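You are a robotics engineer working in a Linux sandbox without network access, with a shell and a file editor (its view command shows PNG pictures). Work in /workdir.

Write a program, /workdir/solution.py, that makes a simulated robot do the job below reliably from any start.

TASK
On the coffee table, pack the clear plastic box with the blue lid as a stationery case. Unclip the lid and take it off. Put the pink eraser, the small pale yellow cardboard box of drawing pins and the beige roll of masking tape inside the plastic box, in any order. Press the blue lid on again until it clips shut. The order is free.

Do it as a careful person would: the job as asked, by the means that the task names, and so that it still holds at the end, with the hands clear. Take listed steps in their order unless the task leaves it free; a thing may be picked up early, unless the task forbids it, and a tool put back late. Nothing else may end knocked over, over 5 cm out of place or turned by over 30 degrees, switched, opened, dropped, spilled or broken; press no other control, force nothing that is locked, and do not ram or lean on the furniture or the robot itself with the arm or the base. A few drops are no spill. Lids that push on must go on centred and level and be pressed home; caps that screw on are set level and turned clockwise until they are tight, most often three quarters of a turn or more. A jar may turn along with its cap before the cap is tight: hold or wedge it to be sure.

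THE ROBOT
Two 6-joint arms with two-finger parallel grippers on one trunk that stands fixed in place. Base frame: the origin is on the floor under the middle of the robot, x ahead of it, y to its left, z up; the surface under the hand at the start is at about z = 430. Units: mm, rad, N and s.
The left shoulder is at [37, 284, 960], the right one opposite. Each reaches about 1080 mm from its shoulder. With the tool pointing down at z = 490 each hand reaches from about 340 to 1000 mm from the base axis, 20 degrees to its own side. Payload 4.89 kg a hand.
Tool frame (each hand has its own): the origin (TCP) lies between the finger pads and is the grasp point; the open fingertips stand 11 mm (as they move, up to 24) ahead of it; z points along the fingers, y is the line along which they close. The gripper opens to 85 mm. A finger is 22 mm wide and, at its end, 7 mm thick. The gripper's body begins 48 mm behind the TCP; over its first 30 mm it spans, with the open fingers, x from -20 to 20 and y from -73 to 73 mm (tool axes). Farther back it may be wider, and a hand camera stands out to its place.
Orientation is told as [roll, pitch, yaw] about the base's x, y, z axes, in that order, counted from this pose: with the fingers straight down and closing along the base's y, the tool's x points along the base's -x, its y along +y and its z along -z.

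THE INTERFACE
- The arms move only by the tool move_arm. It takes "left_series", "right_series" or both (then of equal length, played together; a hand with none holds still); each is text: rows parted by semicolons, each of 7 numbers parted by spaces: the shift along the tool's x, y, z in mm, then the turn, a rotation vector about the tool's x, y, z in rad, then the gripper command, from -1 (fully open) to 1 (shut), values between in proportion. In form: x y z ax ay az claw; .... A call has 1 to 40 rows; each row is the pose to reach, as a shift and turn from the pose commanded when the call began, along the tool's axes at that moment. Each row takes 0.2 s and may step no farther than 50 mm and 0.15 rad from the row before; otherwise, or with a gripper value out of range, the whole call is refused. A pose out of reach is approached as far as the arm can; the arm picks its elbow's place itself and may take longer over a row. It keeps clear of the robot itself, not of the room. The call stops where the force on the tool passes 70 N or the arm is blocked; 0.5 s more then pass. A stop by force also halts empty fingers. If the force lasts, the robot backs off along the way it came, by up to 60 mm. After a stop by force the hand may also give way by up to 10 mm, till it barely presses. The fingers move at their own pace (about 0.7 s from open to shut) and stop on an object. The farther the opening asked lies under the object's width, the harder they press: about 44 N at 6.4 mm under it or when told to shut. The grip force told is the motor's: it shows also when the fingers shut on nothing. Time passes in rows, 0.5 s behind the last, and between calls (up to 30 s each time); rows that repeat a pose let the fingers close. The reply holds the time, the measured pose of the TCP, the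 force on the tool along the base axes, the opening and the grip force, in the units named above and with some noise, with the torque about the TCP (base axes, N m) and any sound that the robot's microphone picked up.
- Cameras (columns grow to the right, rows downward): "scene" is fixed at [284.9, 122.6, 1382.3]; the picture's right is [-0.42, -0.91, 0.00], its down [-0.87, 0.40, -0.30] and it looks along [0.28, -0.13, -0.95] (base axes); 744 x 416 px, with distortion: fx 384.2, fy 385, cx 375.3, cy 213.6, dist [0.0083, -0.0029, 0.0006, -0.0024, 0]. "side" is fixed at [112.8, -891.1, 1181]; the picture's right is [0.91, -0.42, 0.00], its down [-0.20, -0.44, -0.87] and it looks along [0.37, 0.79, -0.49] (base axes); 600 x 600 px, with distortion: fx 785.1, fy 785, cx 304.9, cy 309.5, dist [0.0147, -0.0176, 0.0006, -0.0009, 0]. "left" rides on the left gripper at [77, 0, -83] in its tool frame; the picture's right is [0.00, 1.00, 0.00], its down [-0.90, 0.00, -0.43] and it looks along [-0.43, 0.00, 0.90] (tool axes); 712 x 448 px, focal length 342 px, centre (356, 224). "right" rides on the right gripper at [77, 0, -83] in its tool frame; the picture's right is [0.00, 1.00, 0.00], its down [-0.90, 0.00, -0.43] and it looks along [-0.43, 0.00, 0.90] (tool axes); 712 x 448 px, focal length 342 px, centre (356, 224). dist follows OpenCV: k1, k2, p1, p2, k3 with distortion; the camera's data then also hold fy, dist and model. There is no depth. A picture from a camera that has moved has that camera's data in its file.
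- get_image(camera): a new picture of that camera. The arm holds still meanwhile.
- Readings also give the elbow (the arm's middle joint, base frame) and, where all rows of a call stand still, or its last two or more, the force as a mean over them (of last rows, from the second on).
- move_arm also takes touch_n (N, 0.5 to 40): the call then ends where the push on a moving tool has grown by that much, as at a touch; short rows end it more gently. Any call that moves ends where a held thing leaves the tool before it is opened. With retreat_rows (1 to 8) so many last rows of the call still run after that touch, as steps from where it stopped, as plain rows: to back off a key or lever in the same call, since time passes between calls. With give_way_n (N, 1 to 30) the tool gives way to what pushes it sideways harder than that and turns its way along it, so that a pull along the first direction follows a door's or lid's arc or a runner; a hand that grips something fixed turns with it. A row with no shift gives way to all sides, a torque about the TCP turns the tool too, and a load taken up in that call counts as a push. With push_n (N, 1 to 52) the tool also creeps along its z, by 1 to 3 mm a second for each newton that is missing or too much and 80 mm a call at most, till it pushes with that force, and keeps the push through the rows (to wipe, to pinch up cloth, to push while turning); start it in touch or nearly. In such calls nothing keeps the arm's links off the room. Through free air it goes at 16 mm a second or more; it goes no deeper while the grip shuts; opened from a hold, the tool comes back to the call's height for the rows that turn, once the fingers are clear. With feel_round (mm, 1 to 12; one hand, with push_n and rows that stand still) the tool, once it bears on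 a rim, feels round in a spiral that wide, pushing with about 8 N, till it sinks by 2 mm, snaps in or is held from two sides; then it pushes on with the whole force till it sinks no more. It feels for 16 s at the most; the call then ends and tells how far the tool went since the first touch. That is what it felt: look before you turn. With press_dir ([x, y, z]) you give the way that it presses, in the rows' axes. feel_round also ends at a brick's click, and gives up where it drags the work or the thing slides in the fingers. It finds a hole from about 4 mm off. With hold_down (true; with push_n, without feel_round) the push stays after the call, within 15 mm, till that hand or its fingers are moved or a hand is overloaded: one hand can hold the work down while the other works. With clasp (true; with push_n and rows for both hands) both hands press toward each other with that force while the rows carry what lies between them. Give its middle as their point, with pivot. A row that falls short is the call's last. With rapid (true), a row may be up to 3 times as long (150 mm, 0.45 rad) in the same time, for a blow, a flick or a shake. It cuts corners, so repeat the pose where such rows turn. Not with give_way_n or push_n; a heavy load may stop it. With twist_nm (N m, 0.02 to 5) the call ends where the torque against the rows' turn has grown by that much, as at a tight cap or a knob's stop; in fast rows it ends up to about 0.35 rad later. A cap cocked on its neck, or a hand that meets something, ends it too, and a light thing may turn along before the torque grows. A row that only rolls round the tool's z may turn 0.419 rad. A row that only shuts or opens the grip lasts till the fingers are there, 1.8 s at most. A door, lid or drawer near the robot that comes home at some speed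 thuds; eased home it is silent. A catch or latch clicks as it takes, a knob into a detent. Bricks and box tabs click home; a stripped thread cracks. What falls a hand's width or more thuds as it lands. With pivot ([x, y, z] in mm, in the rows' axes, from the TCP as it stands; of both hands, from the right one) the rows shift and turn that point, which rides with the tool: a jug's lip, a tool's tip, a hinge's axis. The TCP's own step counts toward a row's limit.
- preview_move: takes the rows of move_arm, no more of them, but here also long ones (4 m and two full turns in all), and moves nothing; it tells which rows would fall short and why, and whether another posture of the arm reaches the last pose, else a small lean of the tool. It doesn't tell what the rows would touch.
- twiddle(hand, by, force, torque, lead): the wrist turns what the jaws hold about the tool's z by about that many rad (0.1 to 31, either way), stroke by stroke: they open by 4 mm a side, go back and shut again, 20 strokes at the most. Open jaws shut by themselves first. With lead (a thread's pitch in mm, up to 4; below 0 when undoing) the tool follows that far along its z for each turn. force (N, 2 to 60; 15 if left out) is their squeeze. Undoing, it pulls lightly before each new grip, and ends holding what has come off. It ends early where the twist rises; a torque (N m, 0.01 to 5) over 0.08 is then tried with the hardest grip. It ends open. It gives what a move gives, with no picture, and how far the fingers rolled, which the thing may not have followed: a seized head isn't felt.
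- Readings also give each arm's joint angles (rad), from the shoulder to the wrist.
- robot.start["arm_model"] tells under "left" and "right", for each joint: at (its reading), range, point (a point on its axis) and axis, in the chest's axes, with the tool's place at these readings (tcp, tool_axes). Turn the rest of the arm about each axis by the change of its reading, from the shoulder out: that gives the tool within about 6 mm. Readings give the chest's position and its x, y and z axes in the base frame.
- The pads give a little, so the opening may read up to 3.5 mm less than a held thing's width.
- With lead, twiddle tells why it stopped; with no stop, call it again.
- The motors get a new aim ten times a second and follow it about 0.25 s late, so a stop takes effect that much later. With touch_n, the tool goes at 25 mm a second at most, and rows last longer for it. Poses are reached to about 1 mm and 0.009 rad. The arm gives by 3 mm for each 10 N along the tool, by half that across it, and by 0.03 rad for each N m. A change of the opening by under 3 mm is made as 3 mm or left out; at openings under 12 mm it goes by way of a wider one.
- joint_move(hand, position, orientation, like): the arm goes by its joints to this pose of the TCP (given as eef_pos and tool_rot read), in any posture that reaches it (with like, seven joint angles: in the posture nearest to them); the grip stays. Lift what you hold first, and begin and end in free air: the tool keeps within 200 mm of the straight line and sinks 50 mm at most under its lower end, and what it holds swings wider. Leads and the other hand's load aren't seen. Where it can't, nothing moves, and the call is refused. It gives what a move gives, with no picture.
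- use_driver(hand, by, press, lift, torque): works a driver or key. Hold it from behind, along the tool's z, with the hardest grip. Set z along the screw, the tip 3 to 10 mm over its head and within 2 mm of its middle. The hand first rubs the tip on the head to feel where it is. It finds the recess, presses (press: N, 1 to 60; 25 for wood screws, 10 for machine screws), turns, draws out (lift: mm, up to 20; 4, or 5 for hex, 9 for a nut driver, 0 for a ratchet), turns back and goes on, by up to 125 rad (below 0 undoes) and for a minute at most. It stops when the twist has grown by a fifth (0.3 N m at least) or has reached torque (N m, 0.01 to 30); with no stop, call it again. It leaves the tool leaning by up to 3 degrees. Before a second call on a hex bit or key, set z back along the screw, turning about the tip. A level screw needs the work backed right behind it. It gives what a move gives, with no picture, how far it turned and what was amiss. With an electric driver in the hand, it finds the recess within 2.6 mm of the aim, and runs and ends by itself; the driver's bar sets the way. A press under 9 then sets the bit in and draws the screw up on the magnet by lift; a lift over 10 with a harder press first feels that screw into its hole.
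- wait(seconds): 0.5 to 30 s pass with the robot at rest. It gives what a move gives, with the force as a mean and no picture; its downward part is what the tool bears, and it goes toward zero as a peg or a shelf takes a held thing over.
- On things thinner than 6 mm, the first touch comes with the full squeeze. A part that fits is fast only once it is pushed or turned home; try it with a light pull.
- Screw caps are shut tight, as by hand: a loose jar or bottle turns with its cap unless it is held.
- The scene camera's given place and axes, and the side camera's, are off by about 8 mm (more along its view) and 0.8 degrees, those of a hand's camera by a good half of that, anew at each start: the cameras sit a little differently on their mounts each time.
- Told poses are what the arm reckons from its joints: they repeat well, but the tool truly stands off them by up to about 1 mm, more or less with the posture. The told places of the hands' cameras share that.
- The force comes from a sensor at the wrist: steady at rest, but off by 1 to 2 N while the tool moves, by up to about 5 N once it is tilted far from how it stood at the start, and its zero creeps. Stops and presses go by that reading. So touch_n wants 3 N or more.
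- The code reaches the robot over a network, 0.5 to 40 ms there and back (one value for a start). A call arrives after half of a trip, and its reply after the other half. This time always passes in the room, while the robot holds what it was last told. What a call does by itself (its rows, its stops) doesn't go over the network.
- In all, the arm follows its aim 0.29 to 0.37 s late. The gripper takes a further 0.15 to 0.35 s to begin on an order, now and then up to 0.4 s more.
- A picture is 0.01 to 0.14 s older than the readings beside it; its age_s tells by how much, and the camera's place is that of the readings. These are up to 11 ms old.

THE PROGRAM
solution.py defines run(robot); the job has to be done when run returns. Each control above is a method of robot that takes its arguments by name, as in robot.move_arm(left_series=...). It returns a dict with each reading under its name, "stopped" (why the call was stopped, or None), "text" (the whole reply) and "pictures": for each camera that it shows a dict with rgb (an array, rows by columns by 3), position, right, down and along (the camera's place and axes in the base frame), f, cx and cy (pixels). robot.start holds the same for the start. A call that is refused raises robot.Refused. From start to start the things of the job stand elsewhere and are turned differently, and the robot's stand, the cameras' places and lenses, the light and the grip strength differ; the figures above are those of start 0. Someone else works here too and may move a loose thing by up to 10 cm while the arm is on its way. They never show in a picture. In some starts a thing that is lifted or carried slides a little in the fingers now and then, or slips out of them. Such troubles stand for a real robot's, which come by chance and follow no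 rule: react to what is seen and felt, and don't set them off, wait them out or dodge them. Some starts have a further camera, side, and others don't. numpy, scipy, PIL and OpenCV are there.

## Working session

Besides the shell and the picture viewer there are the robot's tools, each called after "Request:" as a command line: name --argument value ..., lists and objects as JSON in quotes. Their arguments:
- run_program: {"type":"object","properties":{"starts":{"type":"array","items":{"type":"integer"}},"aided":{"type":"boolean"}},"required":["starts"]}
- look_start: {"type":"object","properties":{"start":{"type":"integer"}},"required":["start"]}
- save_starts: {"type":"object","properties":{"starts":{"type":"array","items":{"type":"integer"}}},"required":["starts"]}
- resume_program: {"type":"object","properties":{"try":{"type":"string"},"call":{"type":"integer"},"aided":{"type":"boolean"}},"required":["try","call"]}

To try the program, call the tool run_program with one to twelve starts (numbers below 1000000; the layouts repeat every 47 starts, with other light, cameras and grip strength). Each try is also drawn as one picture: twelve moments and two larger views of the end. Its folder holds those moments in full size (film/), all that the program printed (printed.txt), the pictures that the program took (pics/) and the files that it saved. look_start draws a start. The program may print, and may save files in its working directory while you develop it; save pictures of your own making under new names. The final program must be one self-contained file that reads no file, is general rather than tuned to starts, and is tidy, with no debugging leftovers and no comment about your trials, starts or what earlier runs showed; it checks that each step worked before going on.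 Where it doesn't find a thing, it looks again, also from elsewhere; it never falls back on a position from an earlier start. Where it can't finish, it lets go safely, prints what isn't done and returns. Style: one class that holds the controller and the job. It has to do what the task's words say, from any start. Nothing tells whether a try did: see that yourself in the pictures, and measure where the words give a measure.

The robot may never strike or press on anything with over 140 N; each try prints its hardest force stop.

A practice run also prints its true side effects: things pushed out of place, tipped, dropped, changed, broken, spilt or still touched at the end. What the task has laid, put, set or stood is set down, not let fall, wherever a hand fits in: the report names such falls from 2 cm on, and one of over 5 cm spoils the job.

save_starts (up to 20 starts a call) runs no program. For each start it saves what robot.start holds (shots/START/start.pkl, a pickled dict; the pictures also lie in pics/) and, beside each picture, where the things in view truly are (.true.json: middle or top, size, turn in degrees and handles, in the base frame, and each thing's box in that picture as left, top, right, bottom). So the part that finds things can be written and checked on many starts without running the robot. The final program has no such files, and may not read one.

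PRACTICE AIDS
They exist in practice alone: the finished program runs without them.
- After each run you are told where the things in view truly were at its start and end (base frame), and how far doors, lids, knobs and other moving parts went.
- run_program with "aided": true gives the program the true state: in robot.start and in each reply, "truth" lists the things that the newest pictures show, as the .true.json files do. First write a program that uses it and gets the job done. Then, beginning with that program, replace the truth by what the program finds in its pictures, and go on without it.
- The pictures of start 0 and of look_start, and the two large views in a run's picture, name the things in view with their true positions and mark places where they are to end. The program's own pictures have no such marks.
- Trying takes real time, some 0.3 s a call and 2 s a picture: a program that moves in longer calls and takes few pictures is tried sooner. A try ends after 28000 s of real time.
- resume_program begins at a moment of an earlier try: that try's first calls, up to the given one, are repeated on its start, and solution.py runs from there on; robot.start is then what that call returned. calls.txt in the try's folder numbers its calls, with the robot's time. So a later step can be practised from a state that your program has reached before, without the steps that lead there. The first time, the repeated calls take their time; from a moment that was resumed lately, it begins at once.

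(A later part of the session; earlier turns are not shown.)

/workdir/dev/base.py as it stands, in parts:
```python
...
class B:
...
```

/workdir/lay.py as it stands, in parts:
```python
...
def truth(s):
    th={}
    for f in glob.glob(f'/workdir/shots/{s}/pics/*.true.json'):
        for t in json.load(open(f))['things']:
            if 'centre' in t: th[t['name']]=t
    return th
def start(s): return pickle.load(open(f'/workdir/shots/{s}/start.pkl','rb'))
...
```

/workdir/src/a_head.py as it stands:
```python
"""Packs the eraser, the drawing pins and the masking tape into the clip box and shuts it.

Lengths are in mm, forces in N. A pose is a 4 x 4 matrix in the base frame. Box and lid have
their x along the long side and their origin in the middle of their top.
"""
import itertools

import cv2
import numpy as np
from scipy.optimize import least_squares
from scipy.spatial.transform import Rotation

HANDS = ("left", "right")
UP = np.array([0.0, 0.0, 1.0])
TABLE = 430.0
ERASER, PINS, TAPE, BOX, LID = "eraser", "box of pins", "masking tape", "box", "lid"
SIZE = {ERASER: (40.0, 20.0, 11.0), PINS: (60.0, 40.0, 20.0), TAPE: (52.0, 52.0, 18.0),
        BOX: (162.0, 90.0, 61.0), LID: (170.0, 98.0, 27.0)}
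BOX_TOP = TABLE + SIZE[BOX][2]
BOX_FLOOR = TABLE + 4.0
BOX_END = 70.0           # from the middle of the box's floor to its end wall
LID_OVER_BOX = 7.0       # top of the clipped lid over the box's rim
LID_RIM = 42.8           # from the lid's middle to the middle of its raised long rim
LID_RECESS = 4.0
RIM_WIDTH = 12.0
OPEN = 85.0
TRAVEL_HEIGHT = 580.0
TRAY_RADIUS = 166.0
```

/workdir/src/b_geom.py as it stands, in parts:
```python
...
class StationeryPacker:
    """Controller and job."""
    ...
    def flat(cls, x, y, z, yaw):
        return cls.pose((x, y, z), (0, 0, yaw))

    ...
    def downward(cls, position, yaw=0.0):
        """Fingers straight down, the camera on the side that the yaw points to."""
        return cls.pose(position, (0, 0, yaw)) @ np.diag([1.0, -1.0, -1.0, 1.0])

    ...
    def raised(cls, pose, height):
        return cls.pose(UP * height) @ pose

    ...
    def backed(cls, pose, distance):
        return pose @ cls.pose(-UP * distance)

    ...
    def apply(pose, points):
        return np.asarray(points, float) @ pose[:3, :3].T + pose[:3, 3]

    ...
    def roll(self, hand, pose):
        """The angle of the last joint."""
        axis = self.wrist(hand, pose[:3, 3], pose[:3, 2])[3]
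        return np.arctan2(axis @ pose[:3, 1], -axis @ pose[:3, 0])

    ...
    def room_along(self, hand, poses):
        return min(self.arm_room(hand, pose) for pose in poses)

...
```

```bash
cd /workdir && grep -h -A1 " dv " runs/013_start3/printed.txt runs/013_start0/printed.txt | grep -v "^--" | paste - - | awk '{$1=$1};1' | cut -c1-175
```

```text
dv 0 shut 0 extra 0 touch 518.9 shut z 519.6 [-0.4, 0.3, 2.9] [-0.08, -0.03, 0.01] 11.9 36.7 up [11.9, 11.9] 36.4 lid [805.0, -82.0, 495.0] y-135 t1 z[486.0, 504.0] | box [806
dv 0 shut 9 extra 0 touch 519.0 shut z 519.5 [0.5, 0.0, 2.7] [-0.03, -0.01, 0.01] 11.9 17.9 up [11.9, 11.9] 17.0 lid [806.0, -82.0, 495.0] y-135 t0 z[487.0, 504.0] | box [806.
dv 0 shut 0 extra 2 touch 519.1 shut z 519.7 [-0.6, 0.5, 5.9] [-0.06, -0.2, 0.02] 11.9 36.7 up [11.9, 11.9] 36.8 lid [806.0, -83.0, 495.0] y-135 t0 z[486.0, 504.0] | box [806.
dv 3 shut 0 extra 0 touch 518.9 shut z 519.7 [0.8, -0.3, 2.7] [-0.11, -0.02, 0.0] 11.9 36.6 up [11.9, 11.9] 37.0 lid [804.0, -81.0, 495.0] y-135 t0 z[486.0, 504.0] | box [804.
dv -3 shut 0 extra 0 touch 519.1 shut z 519.5 [0.1, 0.8, 1.9] [-0.15, -0.01, 0.02] 11.9 36.7 up [11.9, 11.9] 36.5 lid [806.0, -84.0, 495.0] y-135 t0 z[487.0, 504.0] | box [806
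dv 0 shut 0 extra -2.0 touch 519.0 shut z 521.0 [0.0, -0.1, 0.8] [0.03, 0.01, 0.01] 11.9 36.7 up [11.9, 11.9] 36.8 lid [807.0, -84.0, 496.0] y-135 t0 z[487.0, 504.0] | box [80
dv 0 shut 0 extra 0 touch 519.1 shut z 519.6 [0.3, 0.2, 2.5] [-0.05, 0.02, 0.02] 11.9 36.9 up [11.9, 11.9] 36.7 lid [807.0, -84.0, 495.0] y-135 t0 z[487.0, 504.0] | box [807.0
dv 0 shut 9 extra 0 touch 519.1 shut z 519.6 [0.3, -0.2, 2.4] [0.04, 0.02, 0.03] 11.9 17.0 up [11.9, 11.9] 17.1 lid [808.0, -84.0, 495.0] y-135 t0 z[486.0, 503.0] | box [807.0
dv 0 shut 0 extra 2 touch 519.0 shut z 519.3 [0.4, -0.1, 6.3] [-0.19, 0.14, 0.02] 11.9 36.8 up [11.9, 11.9] 37.0 lid [808.0, -84.0, 495.0] y-135 t0 z[486.0, 504.0] | box [808.
dv 3 shut 0 extra 0 touch 519.1 shut z 519.8 [0.3, 0.1, 3.1] [-0.05, 0.03, 0.01] 11.9 36.7 up [11.9, 11.9] 36.9 lid [806.0, -82.0, 496.0] y-135 t2 z[486.0, 507.0] | box [806.0
dv -3 shut 0 extra 0 touch 519.2 shut z 519.7 [0.5, 0.1, 1.9] [-0.03, 0.06, 0.01] 11.9 36.4 up [11.9, 11.9] 36.9 lid [808.0, -84.0, 496.0] y-135 t1 z[487.0, 505.0] | box [808.
dv 0 shut 0 extra -2.0 touch 519.1 shut z 521.0 [0.4, -0.2, 0.6] [0.02, 0.09, 0.01] 11.9 36.7 up [11.9, 11.9] 36.9 lid [808.0, -83.0, 495.0] y-135 t0 z[487.0, 504.0] | box [80
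dv 0 shut 0 extra 0 touch 519.2 shut z 519.7 [-0.2, 0.4, 2.4] [-0.08, 0.02, 0.02] 11.9 36.2 up [11.9, 11.9] 37.3 lid [808.0, -83.0, 496.0] y-135 t0 z[486.0, 505.0] | box [808.
dv 0 shut 9 extra 0 touch 519.1 shut z 519.6 [0.2, 0.1, 2.8] [0.01, 0.07, 0.02] 11.9 16.9 up [11.9, 11.9] 16.6 lid [809.0, -84.0, 495.0] y-135 t1 z[485.0, 504.0] | box [808.0,
dv 0 shut 0 extra 2 touch 518.9 shut z 519.7 [-0.7, 0.0, 6.6] [0.01, 0.09, -0.02] 11.9 36.9 up [11.9, 11.9] 36.4 lid [810.0, -84.0, 495.0] y-135 t0 z[487.0, 504.0] | box [809.
dv 3 shut 0 extra 0 touch 518.9 shut z 519.7 [0.3, 0.6, 2.7] [-0.1, 0.05, 0.01] 11.9 36.5 up [11.9, 11.9] 36.6 lid [808.0, -82.0, 495.0] y-135 t0 z[487.0, 504.0] | box [808.0,
dv -3 shut 0 extra 0 touch 519.3 shut z 519.7 [-0.3, 1.0, 2.2] [-0.15, -0.01, 0.0] 11.9 37.0 up [11.9, 11.9] 37.1 lid [810.0, -85.0, 495.0] y-135 t0 z[486.0, 504.0] | box [810
dv 0 shut 0 extra -2.0 touch 519.2 shut z 522.7 [0.2, 0.3, 3.9] [-0.03, 0.01, 0.02] 0.0 26.7 up [0.0, 0.0] 29.9 lid [810.0, -85.0, 491.0] y-135 t0 z[482.0, 499.0] | box [810.0
dv 0 shut 0 extra 0 touch 519.0 shut z 519.5 [-0.1, -0.1, 2.1] [-0.04, -0.04, 0.01] 12.2 43.8 up [12.2, 12.2] 44.2 lid [644.0, -63.0, 495.0] y-135 t0 z[486.0, 504.0] | box [64
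dv 0 shut 9 extra 0 touch 519.1 shut z 519.6 [-0.6, -1.3, 2.6] [0.0, 0.01, -0.01] 12.2 17.3 up [12.2, 12.2] 17.1 lid [645.0, -62.0, 495.0] y-135 t0 z[486.0, 504.0] | box [645.
dv 0 shut 0 extra 2 touch 518.9 shut z 519.3 [-0.4, 0.2, 6.3] [-0.03, -0.04, 0.01] 12.2 43.8 up [12.2, 12.2] 44.1 lid [645.0, -63.0, 495.0] y-135 t0 z[486.0, 504.0] | box [645
dv 3 shut 0 extra 0 touch 519.0 shut z 519.4 [0.1, -0.1, 1.3] [0.04, 0.02, 0.0] 12.2 43.8 up [12.2, 12.2] 43.7 lid [643.0, -61.0, 496.0] y-135 t1 z[486.0, 505.0] | box [643.0,
dv -3 shut 0 extra 0 touch 518.9 shut z 519.4 [-0.1, -0.1, 2.1] [0.0, -0.05, 0.0] 12.2 44.0 up [12.2, 12.2] 44.0 lid [645.0, -63.0, 495.0] y-135 t0 z[486.0, 503.0] | box [646.
dv 0 shut 0 extra -2.0 touch 518.9 shut z 522.7 [-0.3, 0.1, 5.0] [0.01, 0.09, -0.01] 0.0 34.0 up [0.0, 0.0] 35.6 lid [646.0, -64.0, 491.0] y-135 t0 z[482.0, 499.0] | box [647.
dv 0 shut 0 extra 0 touch 518.8 shut z 519.6 [0.4, -0.1, 2.7] [-0.05, 0.02, 0.01] 12.2 43.6 up [12.2, 12.2] 44.2 lid [646.0, -64.0, 495.0] y-135 t1 z[485.0, 504.0] | box [646.
dv 0 shut 9 extra 0 touch 518.9 shut z 519.6 [-0.3, -0.1, 2.9] [0.01, -0.05, 0.01] 12.2 17.7 up [12.2, 12.2] 17.0 lid [646.0, -64.0, 495.0] y-135 t0 z[486.0, 505.0] | box [647
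dv 0 shut 0 extra 2 touch 518.7 shut z 519.2 [-0.1, -0.2, 5.7] [-0.01, -0.05, 0.0] 12.2 43.9 up [12.2, 12.2] 43.2 lid [648.0, -65.0, 495.0] y-135 t0 z[486.0, 503.0] | box [648
dv 3 shut 0 extra 0 touch 518.8 shut z 519.6 [0.1, 0.0, 2.6] [-0.05, -0.04, -0.01] 12.2 44.0 up [12.2, 12.2] 43.2 lid [646.0, -64.0, 495.0] y-135 t0 z[487.0, 503.0] | box [646
dv -3 shut 0 extra 0 touch 518.8 shut z 519.3 [-0.2, 0.3, 1.7] [-0.04, -0.03, 0.02] 12.2 44.3 up [12.2, 12.2] 44.1 lid [648.0, -67.0, 495.0] y-135 t0 z[487.0, 503.0] | box [64
dv 0 shut 0 extra -2.0 touch 519.0 shut z 522.6 [-0.5, 0.2, 4.8] [0.0, 0.03, -0.02] 0.0 34.0 up [0.0, 0.0] 35.4 lid [649.0, -67.0, 491.0] y-135 t0 z[482.0, 499.0] | box [649.0
dv 0 shut 0 extra 0 touch 518.9 shut z 519.4 [0.2, -0.2, 2.1] [-0.02, -0.03, -0.01] 12.2 43.6 up [12.2, 12.2] 43.9 lid [649.0, -67.0, 495.0] y-135 t0 z[486.0, 503.0] | box [64
dv 0 shut 9 extra 0 touch 518.8 shut z 519.6 [0.7, -0.5, 3.0] [-0.03, -0.14, 0.02] 12.2 17.8 up [12.2, 12.2] 17.4 lid [649.0, -67.0, 495.0] y-135 t0 z[486.0, 504.0] | box [649
dv 0 shut 0 extra 2 touch 519.0 shut z 519.1 [-0.8, -0.2, 6.0] [-0.03, -0.13, 0.0] 12.2 43.6 up [12.2, 12.2] 44.3 lid [650.0, -68.0, 495.0] y-135 t0 z[486.0, 503.0] | box [650
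dv 3 shut 0 extra 0 touch 518.9 shut z 519.4 [0.2, -0.3, 1.7] [-0.03, -0.05, -0.01] 12.2 43.7 up [12.2, 12.2] 43.7 lid [649.0, -66.0, 496.0] y-135 t1 z[487.0, 506.0] | box [64
dv -3 shut 0 extra 0 touch 518.7 shut z 519.4 [-0.3, -0.3, 2.2] [0.02, -0.07, -0.01] 12.2 43.9 up [12.2, 12.2] 43.7 lid [651.0, -69.0, 495.0] y-135 t0 z[487.0, 504.0] | box [6
dv 0 shut 0 extra -2.0 touch 518.6 shut z 522.6 [-0.6, -0.1, 4.7] [0.02, -0.09, 0.0] 0.0 33.6 up [0.0, 0.0] 35.8 lid [651.0, -68.0, 491.0] y-135 t0 z[482.0, 499.0] | box [651.
```

```bash
cd /workdir && python lay.py && python col.py && cp v/sheet.png v/items.png && python - <<'EOF'
from lay import *
d=start(0)
print([k for k in d.keys()])
for c,p in d['pictures'].items(): print(c,{k:(v if k!='rgb' else v.shape) for k,v in p.items()})
print(d['text'][:1500])
for s in range(8):
    d=start(s); print(s,[ (c,round(p['f'],1),p['cx'],p['cy'],p['rgb'].shape) for c,p in d['pictures'].items()])
EOF
```

```text
['stopped', 'text', 'time', 'left_eef_pos', 'left_tool_rot', 'left_wrist_force', 'left_wrist_torque', 'left_finger_gap', 'left_gripper_force', 'left_joint angles', 'left_elbow', 'right_eef_pos', 'right_tool_rot', 'right_wrist_force', 'right_wrist_torque', 'right_finger_gap', 'right_gripper_force', 'right_joint angles', 'right_elbow', 'chest position', 'chest axes', 'pictures', 'arm_model']
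scene {'position': array([ 284.9,  122.6, 1382.3]), 'right': array([-0.4152, -0.9097,  0.    ]), 'down': array([-0.8672,  0.3958, -0.3023]), 'along': array([ 0.275 , -0.1255, -0.9532]), 'f': 384.2, 'cx': 375.3, 'cy': 213.6, 'fy': 385.0, 'dist': array([ 0.0083, -0.0029,  0.0006, -0.0024,  0.    ]), 'model': 'radial', 'age_s': 0.096, 'rgb': (416, 744, 3)}
right {'position': array([ 616.7, -300.1,  806.9]), 'right': array([-6.e-04,  1.e+00,  9.e-04]), 'down': array([9.028e-01, 2.000e-04, 4.300e-01]), 'along': array([ 0.43  ,  0.0011, -0.9028]), 'f': 342.0, 'cx': 356.0, 'cy': 224.0, 'age_s': 0.106, 'rgb': (448, 712, 3)}
left {'position': array([546.3, 190.6, 861.9]), 'right': array([-6.e-04,  1.e+00,  9.e-04]), 'down': array([9.031e-01, 1.000e-04, 4.294e-01]), 'along': array([ 0.4294,  0.0011, -0.9031]), 'f': 342.0, 'cx': 356.0, 'cy': 224.0, 'age_s': 0.1, 'rgb': (448, 712, 3)}
side {'position': array([ 112.8, -891.1, 1181. ]), 'right': array([ 0.9069, -0.4213,  0.    ]), 'down': array([-0.2047, -0.4406, -0.8741]), 'along': array([ 0.3682,  0.7927, -0.4858]), 'f': 785.1, 'cx': 304.9, 'cy': 309.5, 'fy': 785.0, 'dist': array([ 0.0147, -0.0176,  0.0006, -0.0009,  0.    ]), 'model': 'radial', 'age_s': 0.098, 'rgb': (600, 600, 3)}
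time: 0.0
left_eef_pos: [623.2, 190.2, 779.1]
left_tool_rot: [0.0, 0.0, 0.0]
left_wrist_force: [0.0, 0.0, 0.0]
left_wrist_torque: [0.0, 0.0, 0.0]
left_finger_gap: 85.1
left_gripper_force: 0.1
left_joint angles: [0.166, 0.583, 0.0, 1.836, 2.417, 1.571, 0.166]
left_elbow: [288.9, 375.1, 1315.1]
right_eef_pos: [693.6, -300.2, 725.0]
right_tool_rot: [0.0, 0.0, 0.0]
right_wrist_force: [0.0, 0.0, 0.0]
right_wrist_torque: [0.0, 0.0, 0.0]
right_finger_gap: 85.1
right_gripper_force: 0.0
right_joint angles: [-0.023, 0.74, 0.0, 1.73, 2.471, 1.571, -0.023]
right_elbow: [347.1, -419.1, 1273.9]
chest position: [0.1, 0.1, 959.9]
chest axes: [[1.0, 0.0002, 0.0], [-0.0002, 1.0, 0.0], [0.0, 0.0, 1.0]]
0 [('scene', 384.2, 375.3, 213.6, (416, 744, 3)), ('right', 342.0, 356.0, 224.0, (448, 712, 3)), ('left', 342.0, 356.0, 224.0, (448, 712, 3)), ('side', 785.1, 304.9, 309.5, (600, 600, 3))]
1 [('scene', 562.6, 375.3, 213.6, (416, 744, 3)), ('right', 342.0, 356.0, 224.0, (448, 712, 3)), ('left', 342.0, 356.0, 224.0, (448, 712, 3)), ('side', 736.2, 304.9, 309.5, (600, 600, 3))]
2 [('scene', 429.5, 375.3, 213.6, (416, 744, 3)), ('right', 342.0, 356.0, 224.0, (448, 712, 3)), ('left', 342.0, 356.0, 224.0, (448, 712, 3)), ('side', 571.7, 304.9, 309.5, (600, 600, 3))]
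3 [('scene', 556.2, 375.3, 213.6, (416, 744, 3)), ('right', 342.0, 356.0, 224.0, (448, 712, 3)), ('left', 342.0, 356.0, 224.0, (448, 712, 3)), ('side', 676.7, 304.9, 309.5, (600, 600, 3))]
4 [('scene', 492.3, 375.3, 213.6, (416, 744, 3)), ('right', 342.0, 356.0, 224.0, (448, 712, 3)), ('left', 342.0, 356.0, 224.0, (448, 712, 3)), ('side', 540.8, 304.9, 309.5, (600, 600, 3))]
5 [('scene', 562.6, 375.3, 213.6, (416, 744, 3)), ('right', 342.0, 356.0, 224.0, (448, 712, 3)), ('left', 342.0, 356.0, 224.0, (448, 712, 3)), ('side', 614.0, 304.9, 309.5, (600, 600, 3))]
6 [('scene', 418.4, 375.3, 213.6, (416, 744, 3)), ('right', 342.0, 356.0, 224.0, (448, 712, 3)), ('left', 342.0, 356.0, 224.0, (448, 712, 3)), ('side', 817.8, 304.9, 309.5, (600, 600, 3))]
7 [('scene', 562.6, 375.3, 213.6, (416, 744, 3)), ('right', 342.0, 356.0, 224.0, (448, 712, 3)), ('left', 342.0, 356.0, 224.0, (448, 712, 3)), ('side', 808.5, 304.9, 309.5, (600, 600, 3))]
```

View /workdir/v/lay.png

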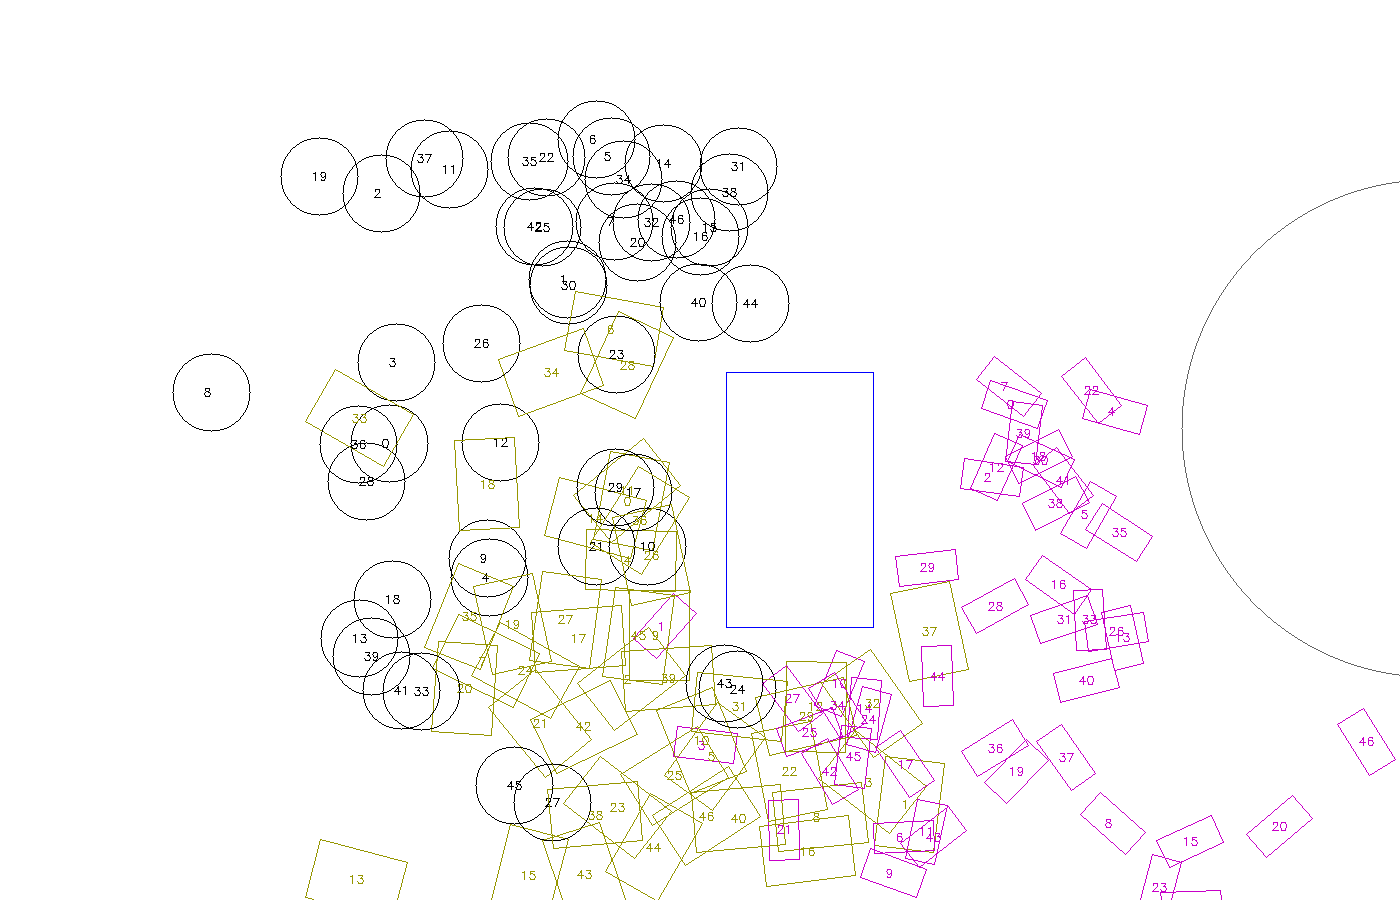

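View /workdir/v/items.png

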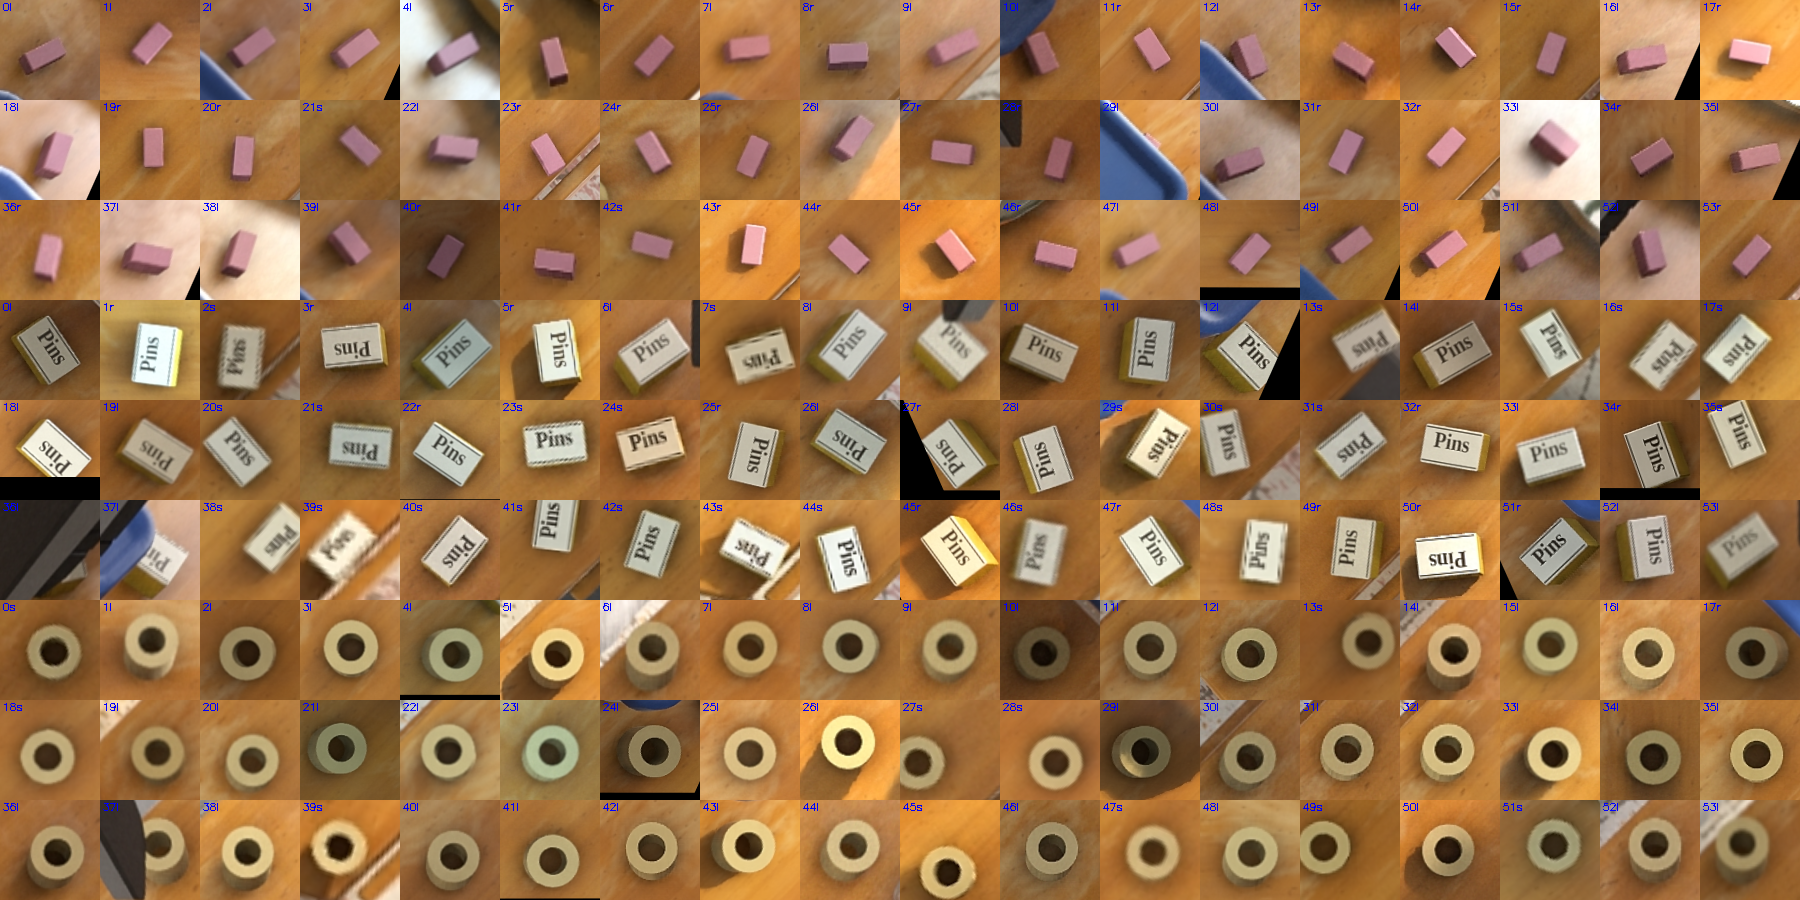

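```bash
cd /workdir && cat dev/t_kin.py | head -40; python - <<'EOF'
from lay import *
d=start(0)
for j in d['arm_model']['right']['joints'] if 'joints' in d['arm_model']['right'] else d['arm_model']['right'].items(): print(j)
EOF
```

```text
import sys,pickle,numpy as np
sys.path.insert(0,'/workdir')
exec(open('src/a_head.py').read()+open('src/b_geom.py').read()+open('src/c_move.py').read())
from kin import Arm
st=pickle.load(open('shots/0/start.pkl','rb'))
class R: start=st
j=StationeryPacker(R)
for h in HANDS:
    A=Arm(st,h)
    for dq in (np.zeros(6),np.array([.3,.4,-.2,.6,.4,1.0])):
        q=A.at+dq; p,S,P,_=A.fk(q); T=np.eye(4);T[:3,:3]=S;T[:3,3]=p
        L=j.links(h,T); print(h,q[5].round(3),j.roll(h,T).round(3),(L[0][0]-P[2]).round(1),(L[0][1]-P[3]).round(1),(L[1][1]-P[4]).round(1))
    g=j.downward((700,0,600),1.0); w=j.sweep(h,j.aim[h],g,48); print(len(w),j.apart(w[-1],g),j.apart(w[0],j.aim[h]))
('at', [-0.02286, 0.73967, 0.0, 1.73032, 2.47051, 1.57115, -0.02234])
('range', [[-2.96706, 2.96706], [-1.65806, 1.95477], [0.0, 0.0], [0.03491, 2.86234], [-1.15192, 4.76475], [-2.96706, 2.96706], [-3.05433, 3.05433]])
('point', [[60.0, -420.0, 0.0], [63.1, -282.0, 0.0], [63.1, -282.0, 0.0], [346.6, -419.5, 313.9], [590.4, -425.1, 7.0], [593.3, -298.1, 7.0], [693.4, -300.4, -92.9]])
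('axis', [[0.0, 0.0, 1.0], [0.0228, 0.9997, 0.0], [0.0, 0.0, 0.0], [0.0228, 0.9997, 0.0], [-0.0228, -0.9997, 0.0], [-0.9997, 0.0228, -0.0006], [0.0006, -0.0003, -1.0]])
('slides', [False, False, False, False, False, False, False])
('tcp', [693.4, -300.5, -234.9])
('tool_axes', [[-1.0, 0.0004, -0.0006], [0.0004, 1.0, -0.0003], [0.0006, -0.0003, -1.0]])
```

```bash
cd /workdir && cat > dev/t_stage.py <<'EOF'
import sys,pickle,numpy as np
sys.path.insert(0,'/workdir')
exec(open('src/a_head.py').read()+open('src/b_geom.py').read()+open('src/c_move.py').read())
from lay import truth,start
st=start(0)
class R: start=st
j=StationeryPacker(R)
def hold(B,tilt):
    a=np.radians(tilt); z=np.array([np.sin(a),0,-np.cos(a)]); x=np.array([np.cos(a),0,np.sin(a)])
    P=np.eye(4); P[:3,:3]=np.column_stack([x,np.cross(z,x),z]); P[:3,3]=np.array([-45,0,450-BOX_TOP])-14*z
    return B@P
for s in range(47):
    b=truth(s)['food box']; B=j.flat(*b['centre'][:2],BOX_TOP,np.radians(b['yaw']+180))
    j.tray=j.apply(B,(48,-420,0))[:2]
    o=f"{s:2d} {b['centre'][:2]} "
    for h in ('right','left'):
        o+=h[0]+'hold '+' '.join('%5.2f%s'%(j.roll(h,hold(B,t)),'*' if j.room_along(h,[hold(B,t),j.backed(hold(B,t),70)])>10 else ' ') for t in (55,61,68))+' '
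    for h,sd in (('left',1),('right',-1),('right',1)):
        P=B@j.downward((-25,sd*42.8,28),0)
        o+=f' {h[0]}pinch %4.0f'%max(-99,j.room_along(h,[P,j.raised(P,45)]))
    for h in HANDS:
        o+=f' {h[0]}ins '+' '.join('%4.0f'%max(-99,j.room_along(h,[B@j.downward((du,0,z),y) for du in(-35,35) for z in (-30,60)])) for y in (np.pi/2,-np.pi/2))
    print(o)
EOF
python dev/t_stage.py
```

```text
 0 [644.0, -63.0] rhold  2.71*  2.75*  2.82* lhold  1.46*  1.40*  1.31*  lpinch  268 rpinch  172 rpinch  221 lins  219  211 rins  161  161
 1 [662.0, -40.0] rhold -2.79* -2.83* -2.89* lhold  2.70*  2.75*  2.82*  lpinch  268 rpinch   31 rpinch   96 lins  219  211 rins   48   48
 2 [622.0, -85.0] rhold  2.67*  2.71*  2.79* lhold  1.39*  1.32*  1.21*  lpinch  268 rpinch  177 rpinch  224 lins  219  211 rins  164  164
 3 [806.0, -82.0] rhold  2.66*  2.71*  2.79* lhold  1.67   1.66   1.64   lpinch  268 rpinch  183 rpinch  239 lins  -99  -99 rins  177  177
 4 [643.0, 7.0] rhold  2.82*  2.86*  2.91* lhold  1.57*  1.53*  1.46*  lpinch  268 rpinch  154 rpinch  203 lins  219  211 rins  145  145
 5 [821.0, -97.0] rhold  2.63*  2.69*  2.77* lhold  1.67   1.66   1.64   lpinch  268 rpinch  183 rpinch  244 lins  -99  -99 rins  181  181
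 6 [774.0, 21.0] rhold  2.80*  2.84*  2.90* lhold  1.80*  1.80*  1.82   lpinch  268 rpinch  162 rpinch  214 lins  219  211 rins  154  154
 7 [706.0, -71.0] rhold  2.68*  2.73*  2.81* lhold  1.55*  1.51*  1.44   lpinch  268 rpinch  178 rpinch  229 lins  219  211 rins  168  168
 8 [863.0, -68.0] rhold  2.67*  2.72*  2.80* lhold  1.76   1.77   1.79   lpinch  268 rpinch  183 rpinch  240 lins  -99  -99 rins  -99  -99
 9 [904.0, 33.0] rhold  2.78*  2.82   2.89  lhold  1.96   2.00   2.07   lpinch  268 rpinch  -99 rpinch  -99 lins  -99  -99 rins  -99  -99
10 [714.0, 81.0] rhold  2.89*  2.92*  2.96* lhold  1.82*  1.83*  1.85*  lpinch  268 rpinch  145 rpinch  196 lins  219  211 rins  137  137
11 [786.0, 8.0] rhold  2.78*  2.82*  2.88* lhold  1.79*  1.79   1.81   lpinch  268 rpinch  166 rpinch  218 lins  219  211 rins  158  158
12 [588.0, 136.0] rhold  3.01   3.03   3.05  lhold  1.73*  1.71*  1.68*  lpinch  268 rpinch  119 rpinch  -99 lins  219  211 rins  113  113
13 [779.0, -55.0] rhold  2.70*  2.75*  2.82* lhold  1.68   1.66   1.65   lpinch  268 rpinch  179 rpinch  231 lins  219  211 rins  170  170
14 [683.0, 41.0] rhold  2.85*  2.89*  2.94* lhold  1.70*  1.68*  1.66*  lpinch  268 rpinch  150 rpinch  200 lins  219  211 rins  142  142
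15 [693.0, 31.0] rhold  2.84*  2.87*  2.93* lhold  1.70*  1.68*  1.66*  lpinch  268 rpinch  154 rpinch  204 lins  219  211 rins  145  145
16 [642.0, 82.0] rhold  2.92*  2.95*  2.99* lhold  1.71*  1.69*  1.67*  lpinch  268 rpinch  137 rpinch  187 lins  219  211 rins  129  129
17 [653.0, 71.0] rhold  2.90*  2.93*  2.97* lhold  1.71*  1.69*  1.67*  lpinch  268 rpinch  141 rpinch  190 lins  219  211 rins  133  133
18 [757.0, 49.0] rhold  2.84*  2.87*  2.93* lhold  1.82*  1.83*  1.86*  lpinch  268 rpinch  155 rpinch  207 lins  219  211 rins  147  147
19 [742.0, -18.0] rhold  2.76*  2.80*  2.87* lhold  1.69*  1.67*  1.65   lpinch  268 rpinch  168 rpinch  220 lins  219  211 rins  159  159
20 [689.0, 35.0] rhold  2.84*  2.88*  2.93* lhold  1.70*  1.68*  1.66*  lpinch  268 rpinch  152 rpinch  202 lins  219  211 rins  144  144
21 [644.0, 80.0] rhold  2.92*  2.95*  2.98* lhold  1.71*  1.69*  1.67*  lpinch  268 rpinch  138 rpinch  187 lins  219  211 rins  130  130
22 [648.0, 76.0] rhold  2.91*  2.94*  2.98* lhold  1.71*  1.69*  1.67*  lpinch  268 rpinch  139 rpinch  189 lins  219  211 rins  131  131
23 [691.0, 104.0] rhold  2.92*  2.95*  2.99* lhold  1.83*  1.84*  1.86*  lpinch  268 rpinch  138 rpinch  189 lins  219  211 rins  131  131
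24 [742.0, 35.0] rhold  2.82*  2.86*  2.92* lhold  1.78*  1.78*  1.79*  lpinch  268 rpinch  157 rpinch  208 lins  219  211 rins  149  149
25 [692.0, 33.0] rhold  2.84*  2.88*  2.93* lhold  1.70*  1.68*  1.66*  lpinch  268 rpinch  153 rpinch  203 lins  219  211 rins  144  144
26 [680.0, -27.0] rhold  2.76*  2.80*  2.87* lhold  1.57*  1.54*  1.48*  lpinch  268 rpinch  166 rpinch  216 lins  219  211 rins  156  156
27 [663.0, 61.0] rhold  2.89*  2.92*  2.96* lhold  1.70*  1.69*  1.67*  lpinch  268 rpinch  144 rpinch  194 lins  219  211 rins  136  136
28 [729.0, -49.0] rhold  2.71*  2.76*  2.83* lhold  1.62*  1.59*  1.55   lpinch  268 rpinch  175 rpinch  226 lins  219  211 rins  165  165
29 [620.0, 175.0] rhold  3.03   3.04   3.06  lhold  1.88*  1.88*  1.91*  lpinch  268 rpinch  115 rpinch  -99 lins  219  211 rins  111  111
30 [787.0, 80.0] rhold  2.86*  2.89*  2.94* lhold  1.92*  1.94*  1.99   lpinch  268 rpinch  151 rpinch  204 lins  219  211 rins  -99  -99
31 [670.0, 54.0] rhold  2.87*  2.91*  2.95* lhold  1.70*  1.68*  1.66*  lpinch  268 rpinch  146 rpinch  196 lins  219  211 rins  138  138
32 [742.0, -35.0] rhold  2.73*  2.78*  2.85* lhold  1.66*  1.64*  1.61   lpinch  268 rpinch  172 rpinch  224 lins  219  211 rins  163  163
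33 [808.0, -13.0] rhold  2.75*  2.79*  2.86* lhold  1.78   1.79   1.81   lpinch  268 rpinch  172 rpinch  225 lins  219  211 rins  -99  -99
34 [705.0, -38.0] rhold  1.55*  1.50*  1.43* lhold  0.60   0.52   0.41   lpinch  268 rpinch  183 rpinch  268 lins  219  211 rins  219  211
35 [668.0, -110.0] rhold  2.61*  2.66*  2.74* lhold  1.43*  1.37   1.27   lpinch  268 rpinch  183 rpinch  236 lins  219  211 rins  174  174
36 [915.0, -120.0] rhold  2.60*  2.66*  2.75  lhold  1.75   1.75   1.77   lpinch  -99 rpinch  -99 rpinch  254 lins  -99  -99 rins  -99  -99
37 [811.0, -87.0] rhold  2.65*  2.70*  2.78* lhold  1.67   1.66   1.64   lpinch  268 rpinch  183 rpinch  241 lins  -99  -99 rins  178  178
38 [656.0, 68.0] rhold  2.90*  2.93*  2.97* lhold  1.71*  1.69*  1.67*  lpinch  268 rpinch  142 rpinch  191 lins  219  211 rins  134  134
39 [688.0, -90.0] rhold  2.65*  2.70*  2.78* lhold  1.49*  1.44*  1.36   lpinch  268 rpinch  182 rpinch  232 lins  219  211 rins  171  171
40 [618.0, 106.0] rhold  2.96*  2.98*  3.02  lhold  1.72*  1.70*  1.68*  lpinch  268 rpinch  129 rpinch  179 lins  219  211 rins  122  122
41 [793.0, 15.0] rhold  2.79*  2.83*  2.89* lhold  1.81*  1.82   1.84   lpinch  268 rpinch  165 rpinch  217 lins  219  211 rins  -99  -99
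42 [714.0, 81.0] rhold  2.89*  2.92*  2.96* lhold  1.82*  1.83*  1.85*  lpinch  268 rpinch  145 rpinch  196 lins  219  211 rins  137  137
43 [616.0, 108.0] rhold  2.96*  2.99*  3.02  lhold  1.72*  1.70*  1.68*  lpinch  268 rpinch  128 rpinch  -99 lins  219  211 rins  122  122
44 [741.0, 54.0] rhold  2.85*  2.88*  2.93* lhold  1.81*  1.81*  1.84*  lpinch  268 rpinch  153 rpinch  204 lins  219  211 rins  145  145
45 [655.0, 69.0] rhold  2.90*  2.93*  2.97* lhold  1.71*  1.69*  1.67*  lpinch  268 rpinch  141 rpinch  191 lins  219  211 rins  133  133
46 [609.0, 185.0] rhold  3.04   3.06   3.07  lhold  1.89*  1.89*  1.92*  lpinch  268 rpinch  112 rpinch  -99 lins  219  211 rins  108  108
```

```bash
cd /workdir && df -h . | tail -1 && du -sh runs && cat runs/012_start7/calls.txt | head -8 | cut -c1-200; python - <<'EOF'
from lay import *
for s in range(0,47,3):
    d=start(s); print(s,d['left_eef_pos'],d['left_tool_rot'],d['right_eef_pos'],d['right_tool_rot'],list(d['pictures']))
EOF
```

```text
/dev/vda        252G  2.0G   80G   3% /
215M	runs
1 5.9 s move_arm
2 5.9 s get_image
3 9.8 s move_arm
4 11.6 s move_arm
5 16.2 s move_arm
6 17.5 s move_arm
7 19.4 s move_arm
8 20.4 s move_arm
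0 [623.2, 190.2, 779.1] [0.0, 0.0, 0.0] [693.6, -300.2, 725.0] [0.0, 0.0, 0.0] ['scene', 'right', 'left', 'side']
3 [669.4, 144.5, 708.2] [0.0, 0.0, 0.0] [656.7, -399.3, 778.3] [0.0, 0.0, 0.0] ['scene', 'right', 'left', 'side']
6 [562.3, 319.7, 726.5] [0.0, 0.0, 0.0] [641.0, -206.8, 724.0] [0.0, 0.0, 0.0] ['scene', 'right', 'left', 'side']
9 [564.5, 220.3, 773.3] [0.0, 0.0, 0.0] [579.9, -226.7, 790.9] [0.0, -0.002, 0.0] ['scene', 'right', 'left', 'side']
12 [482.7, 412.4, 761.9] [0.0, 0.0, 0.0] [557.4, -55.4, 762.2] [0.0, 0.0, 0.002] ['scene', 'right', 'left', 'side']
15 [720.8, 285.4, 792.1] [0.0, 0.0, 0.0] [661.9, -342.3, 745.7] [0.0, 0.0, 0.002] ['scene', 'right', 'left', 'side']
18 [714.1, 337.6, 703.1] [0.0, 0.0, -0.002] [624.7, -141.3, 718.4] [0.001, 0.0, 0.0] ['scene', 'right', 'left', 'side']
21 [586.8, 367.8, 719.7] [0.0, 0.0, 0.0] [611.1, -213.7, 703.9] [0.002, 0.0, 0.0] ['scene', 'right', 'left', 'side']
24 [706.4, 247.2, 725.6] [0.0, -0.002, 0.0] [652.7, -238.0, 718.4] [0.0, 0.0, 0.001] ['scene', 'right', 'left', 'side']
27 [674.1, 426.6, 761.6] [0.0, 0.0, 0.0] [585.5, -214.8, 751.1] [0.0, 0.0, 0.0] ['scene', 'right', 'left', 'side']
30 [643.3, 434.5, 771.3] [0.0, 0.0, 0.0] [723.9, -147.8, 729.9] [0.002, 0.0, 0.002] ['scene', 'right', 'left', 'side']
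33 [595.2, 198.5, 777.5] [0.0, 0.0, 0.0] [661.3, -221.0, 713.3] [0.0, 0.002, 0.0] ['scene', 'right', 'left', 'side']
36 [572.6, 213.3, 729.2] [0.0, 0.002, 0.002] [575.4, -400.2, 802.3] [0.0, 0.0, 0.0] ['scene', 'right', 'left', 'side']
39 [753.1, 147.3, 798.9] [0.0, 0.0, 0.0] [720.2, -360.6, 763.2] [0.0, 0.0, 0.002] ['scene', 'right', 'left', 'side']
42 [635.9, 314.2, 714.9] [0.0, -0.002, 0.002] [759.6, -178.0, 710.9] [0.0, -0.002, 0.0] ['scene', 'right', 'left', 'side']
45 [684.5, 284.8, 803.7] [0.0, 0.0, 0.0] [564.0, -183.8, 713.1] [0.0, 0.0, 0.0] ['scene', 'right', 'left', 'side']
```

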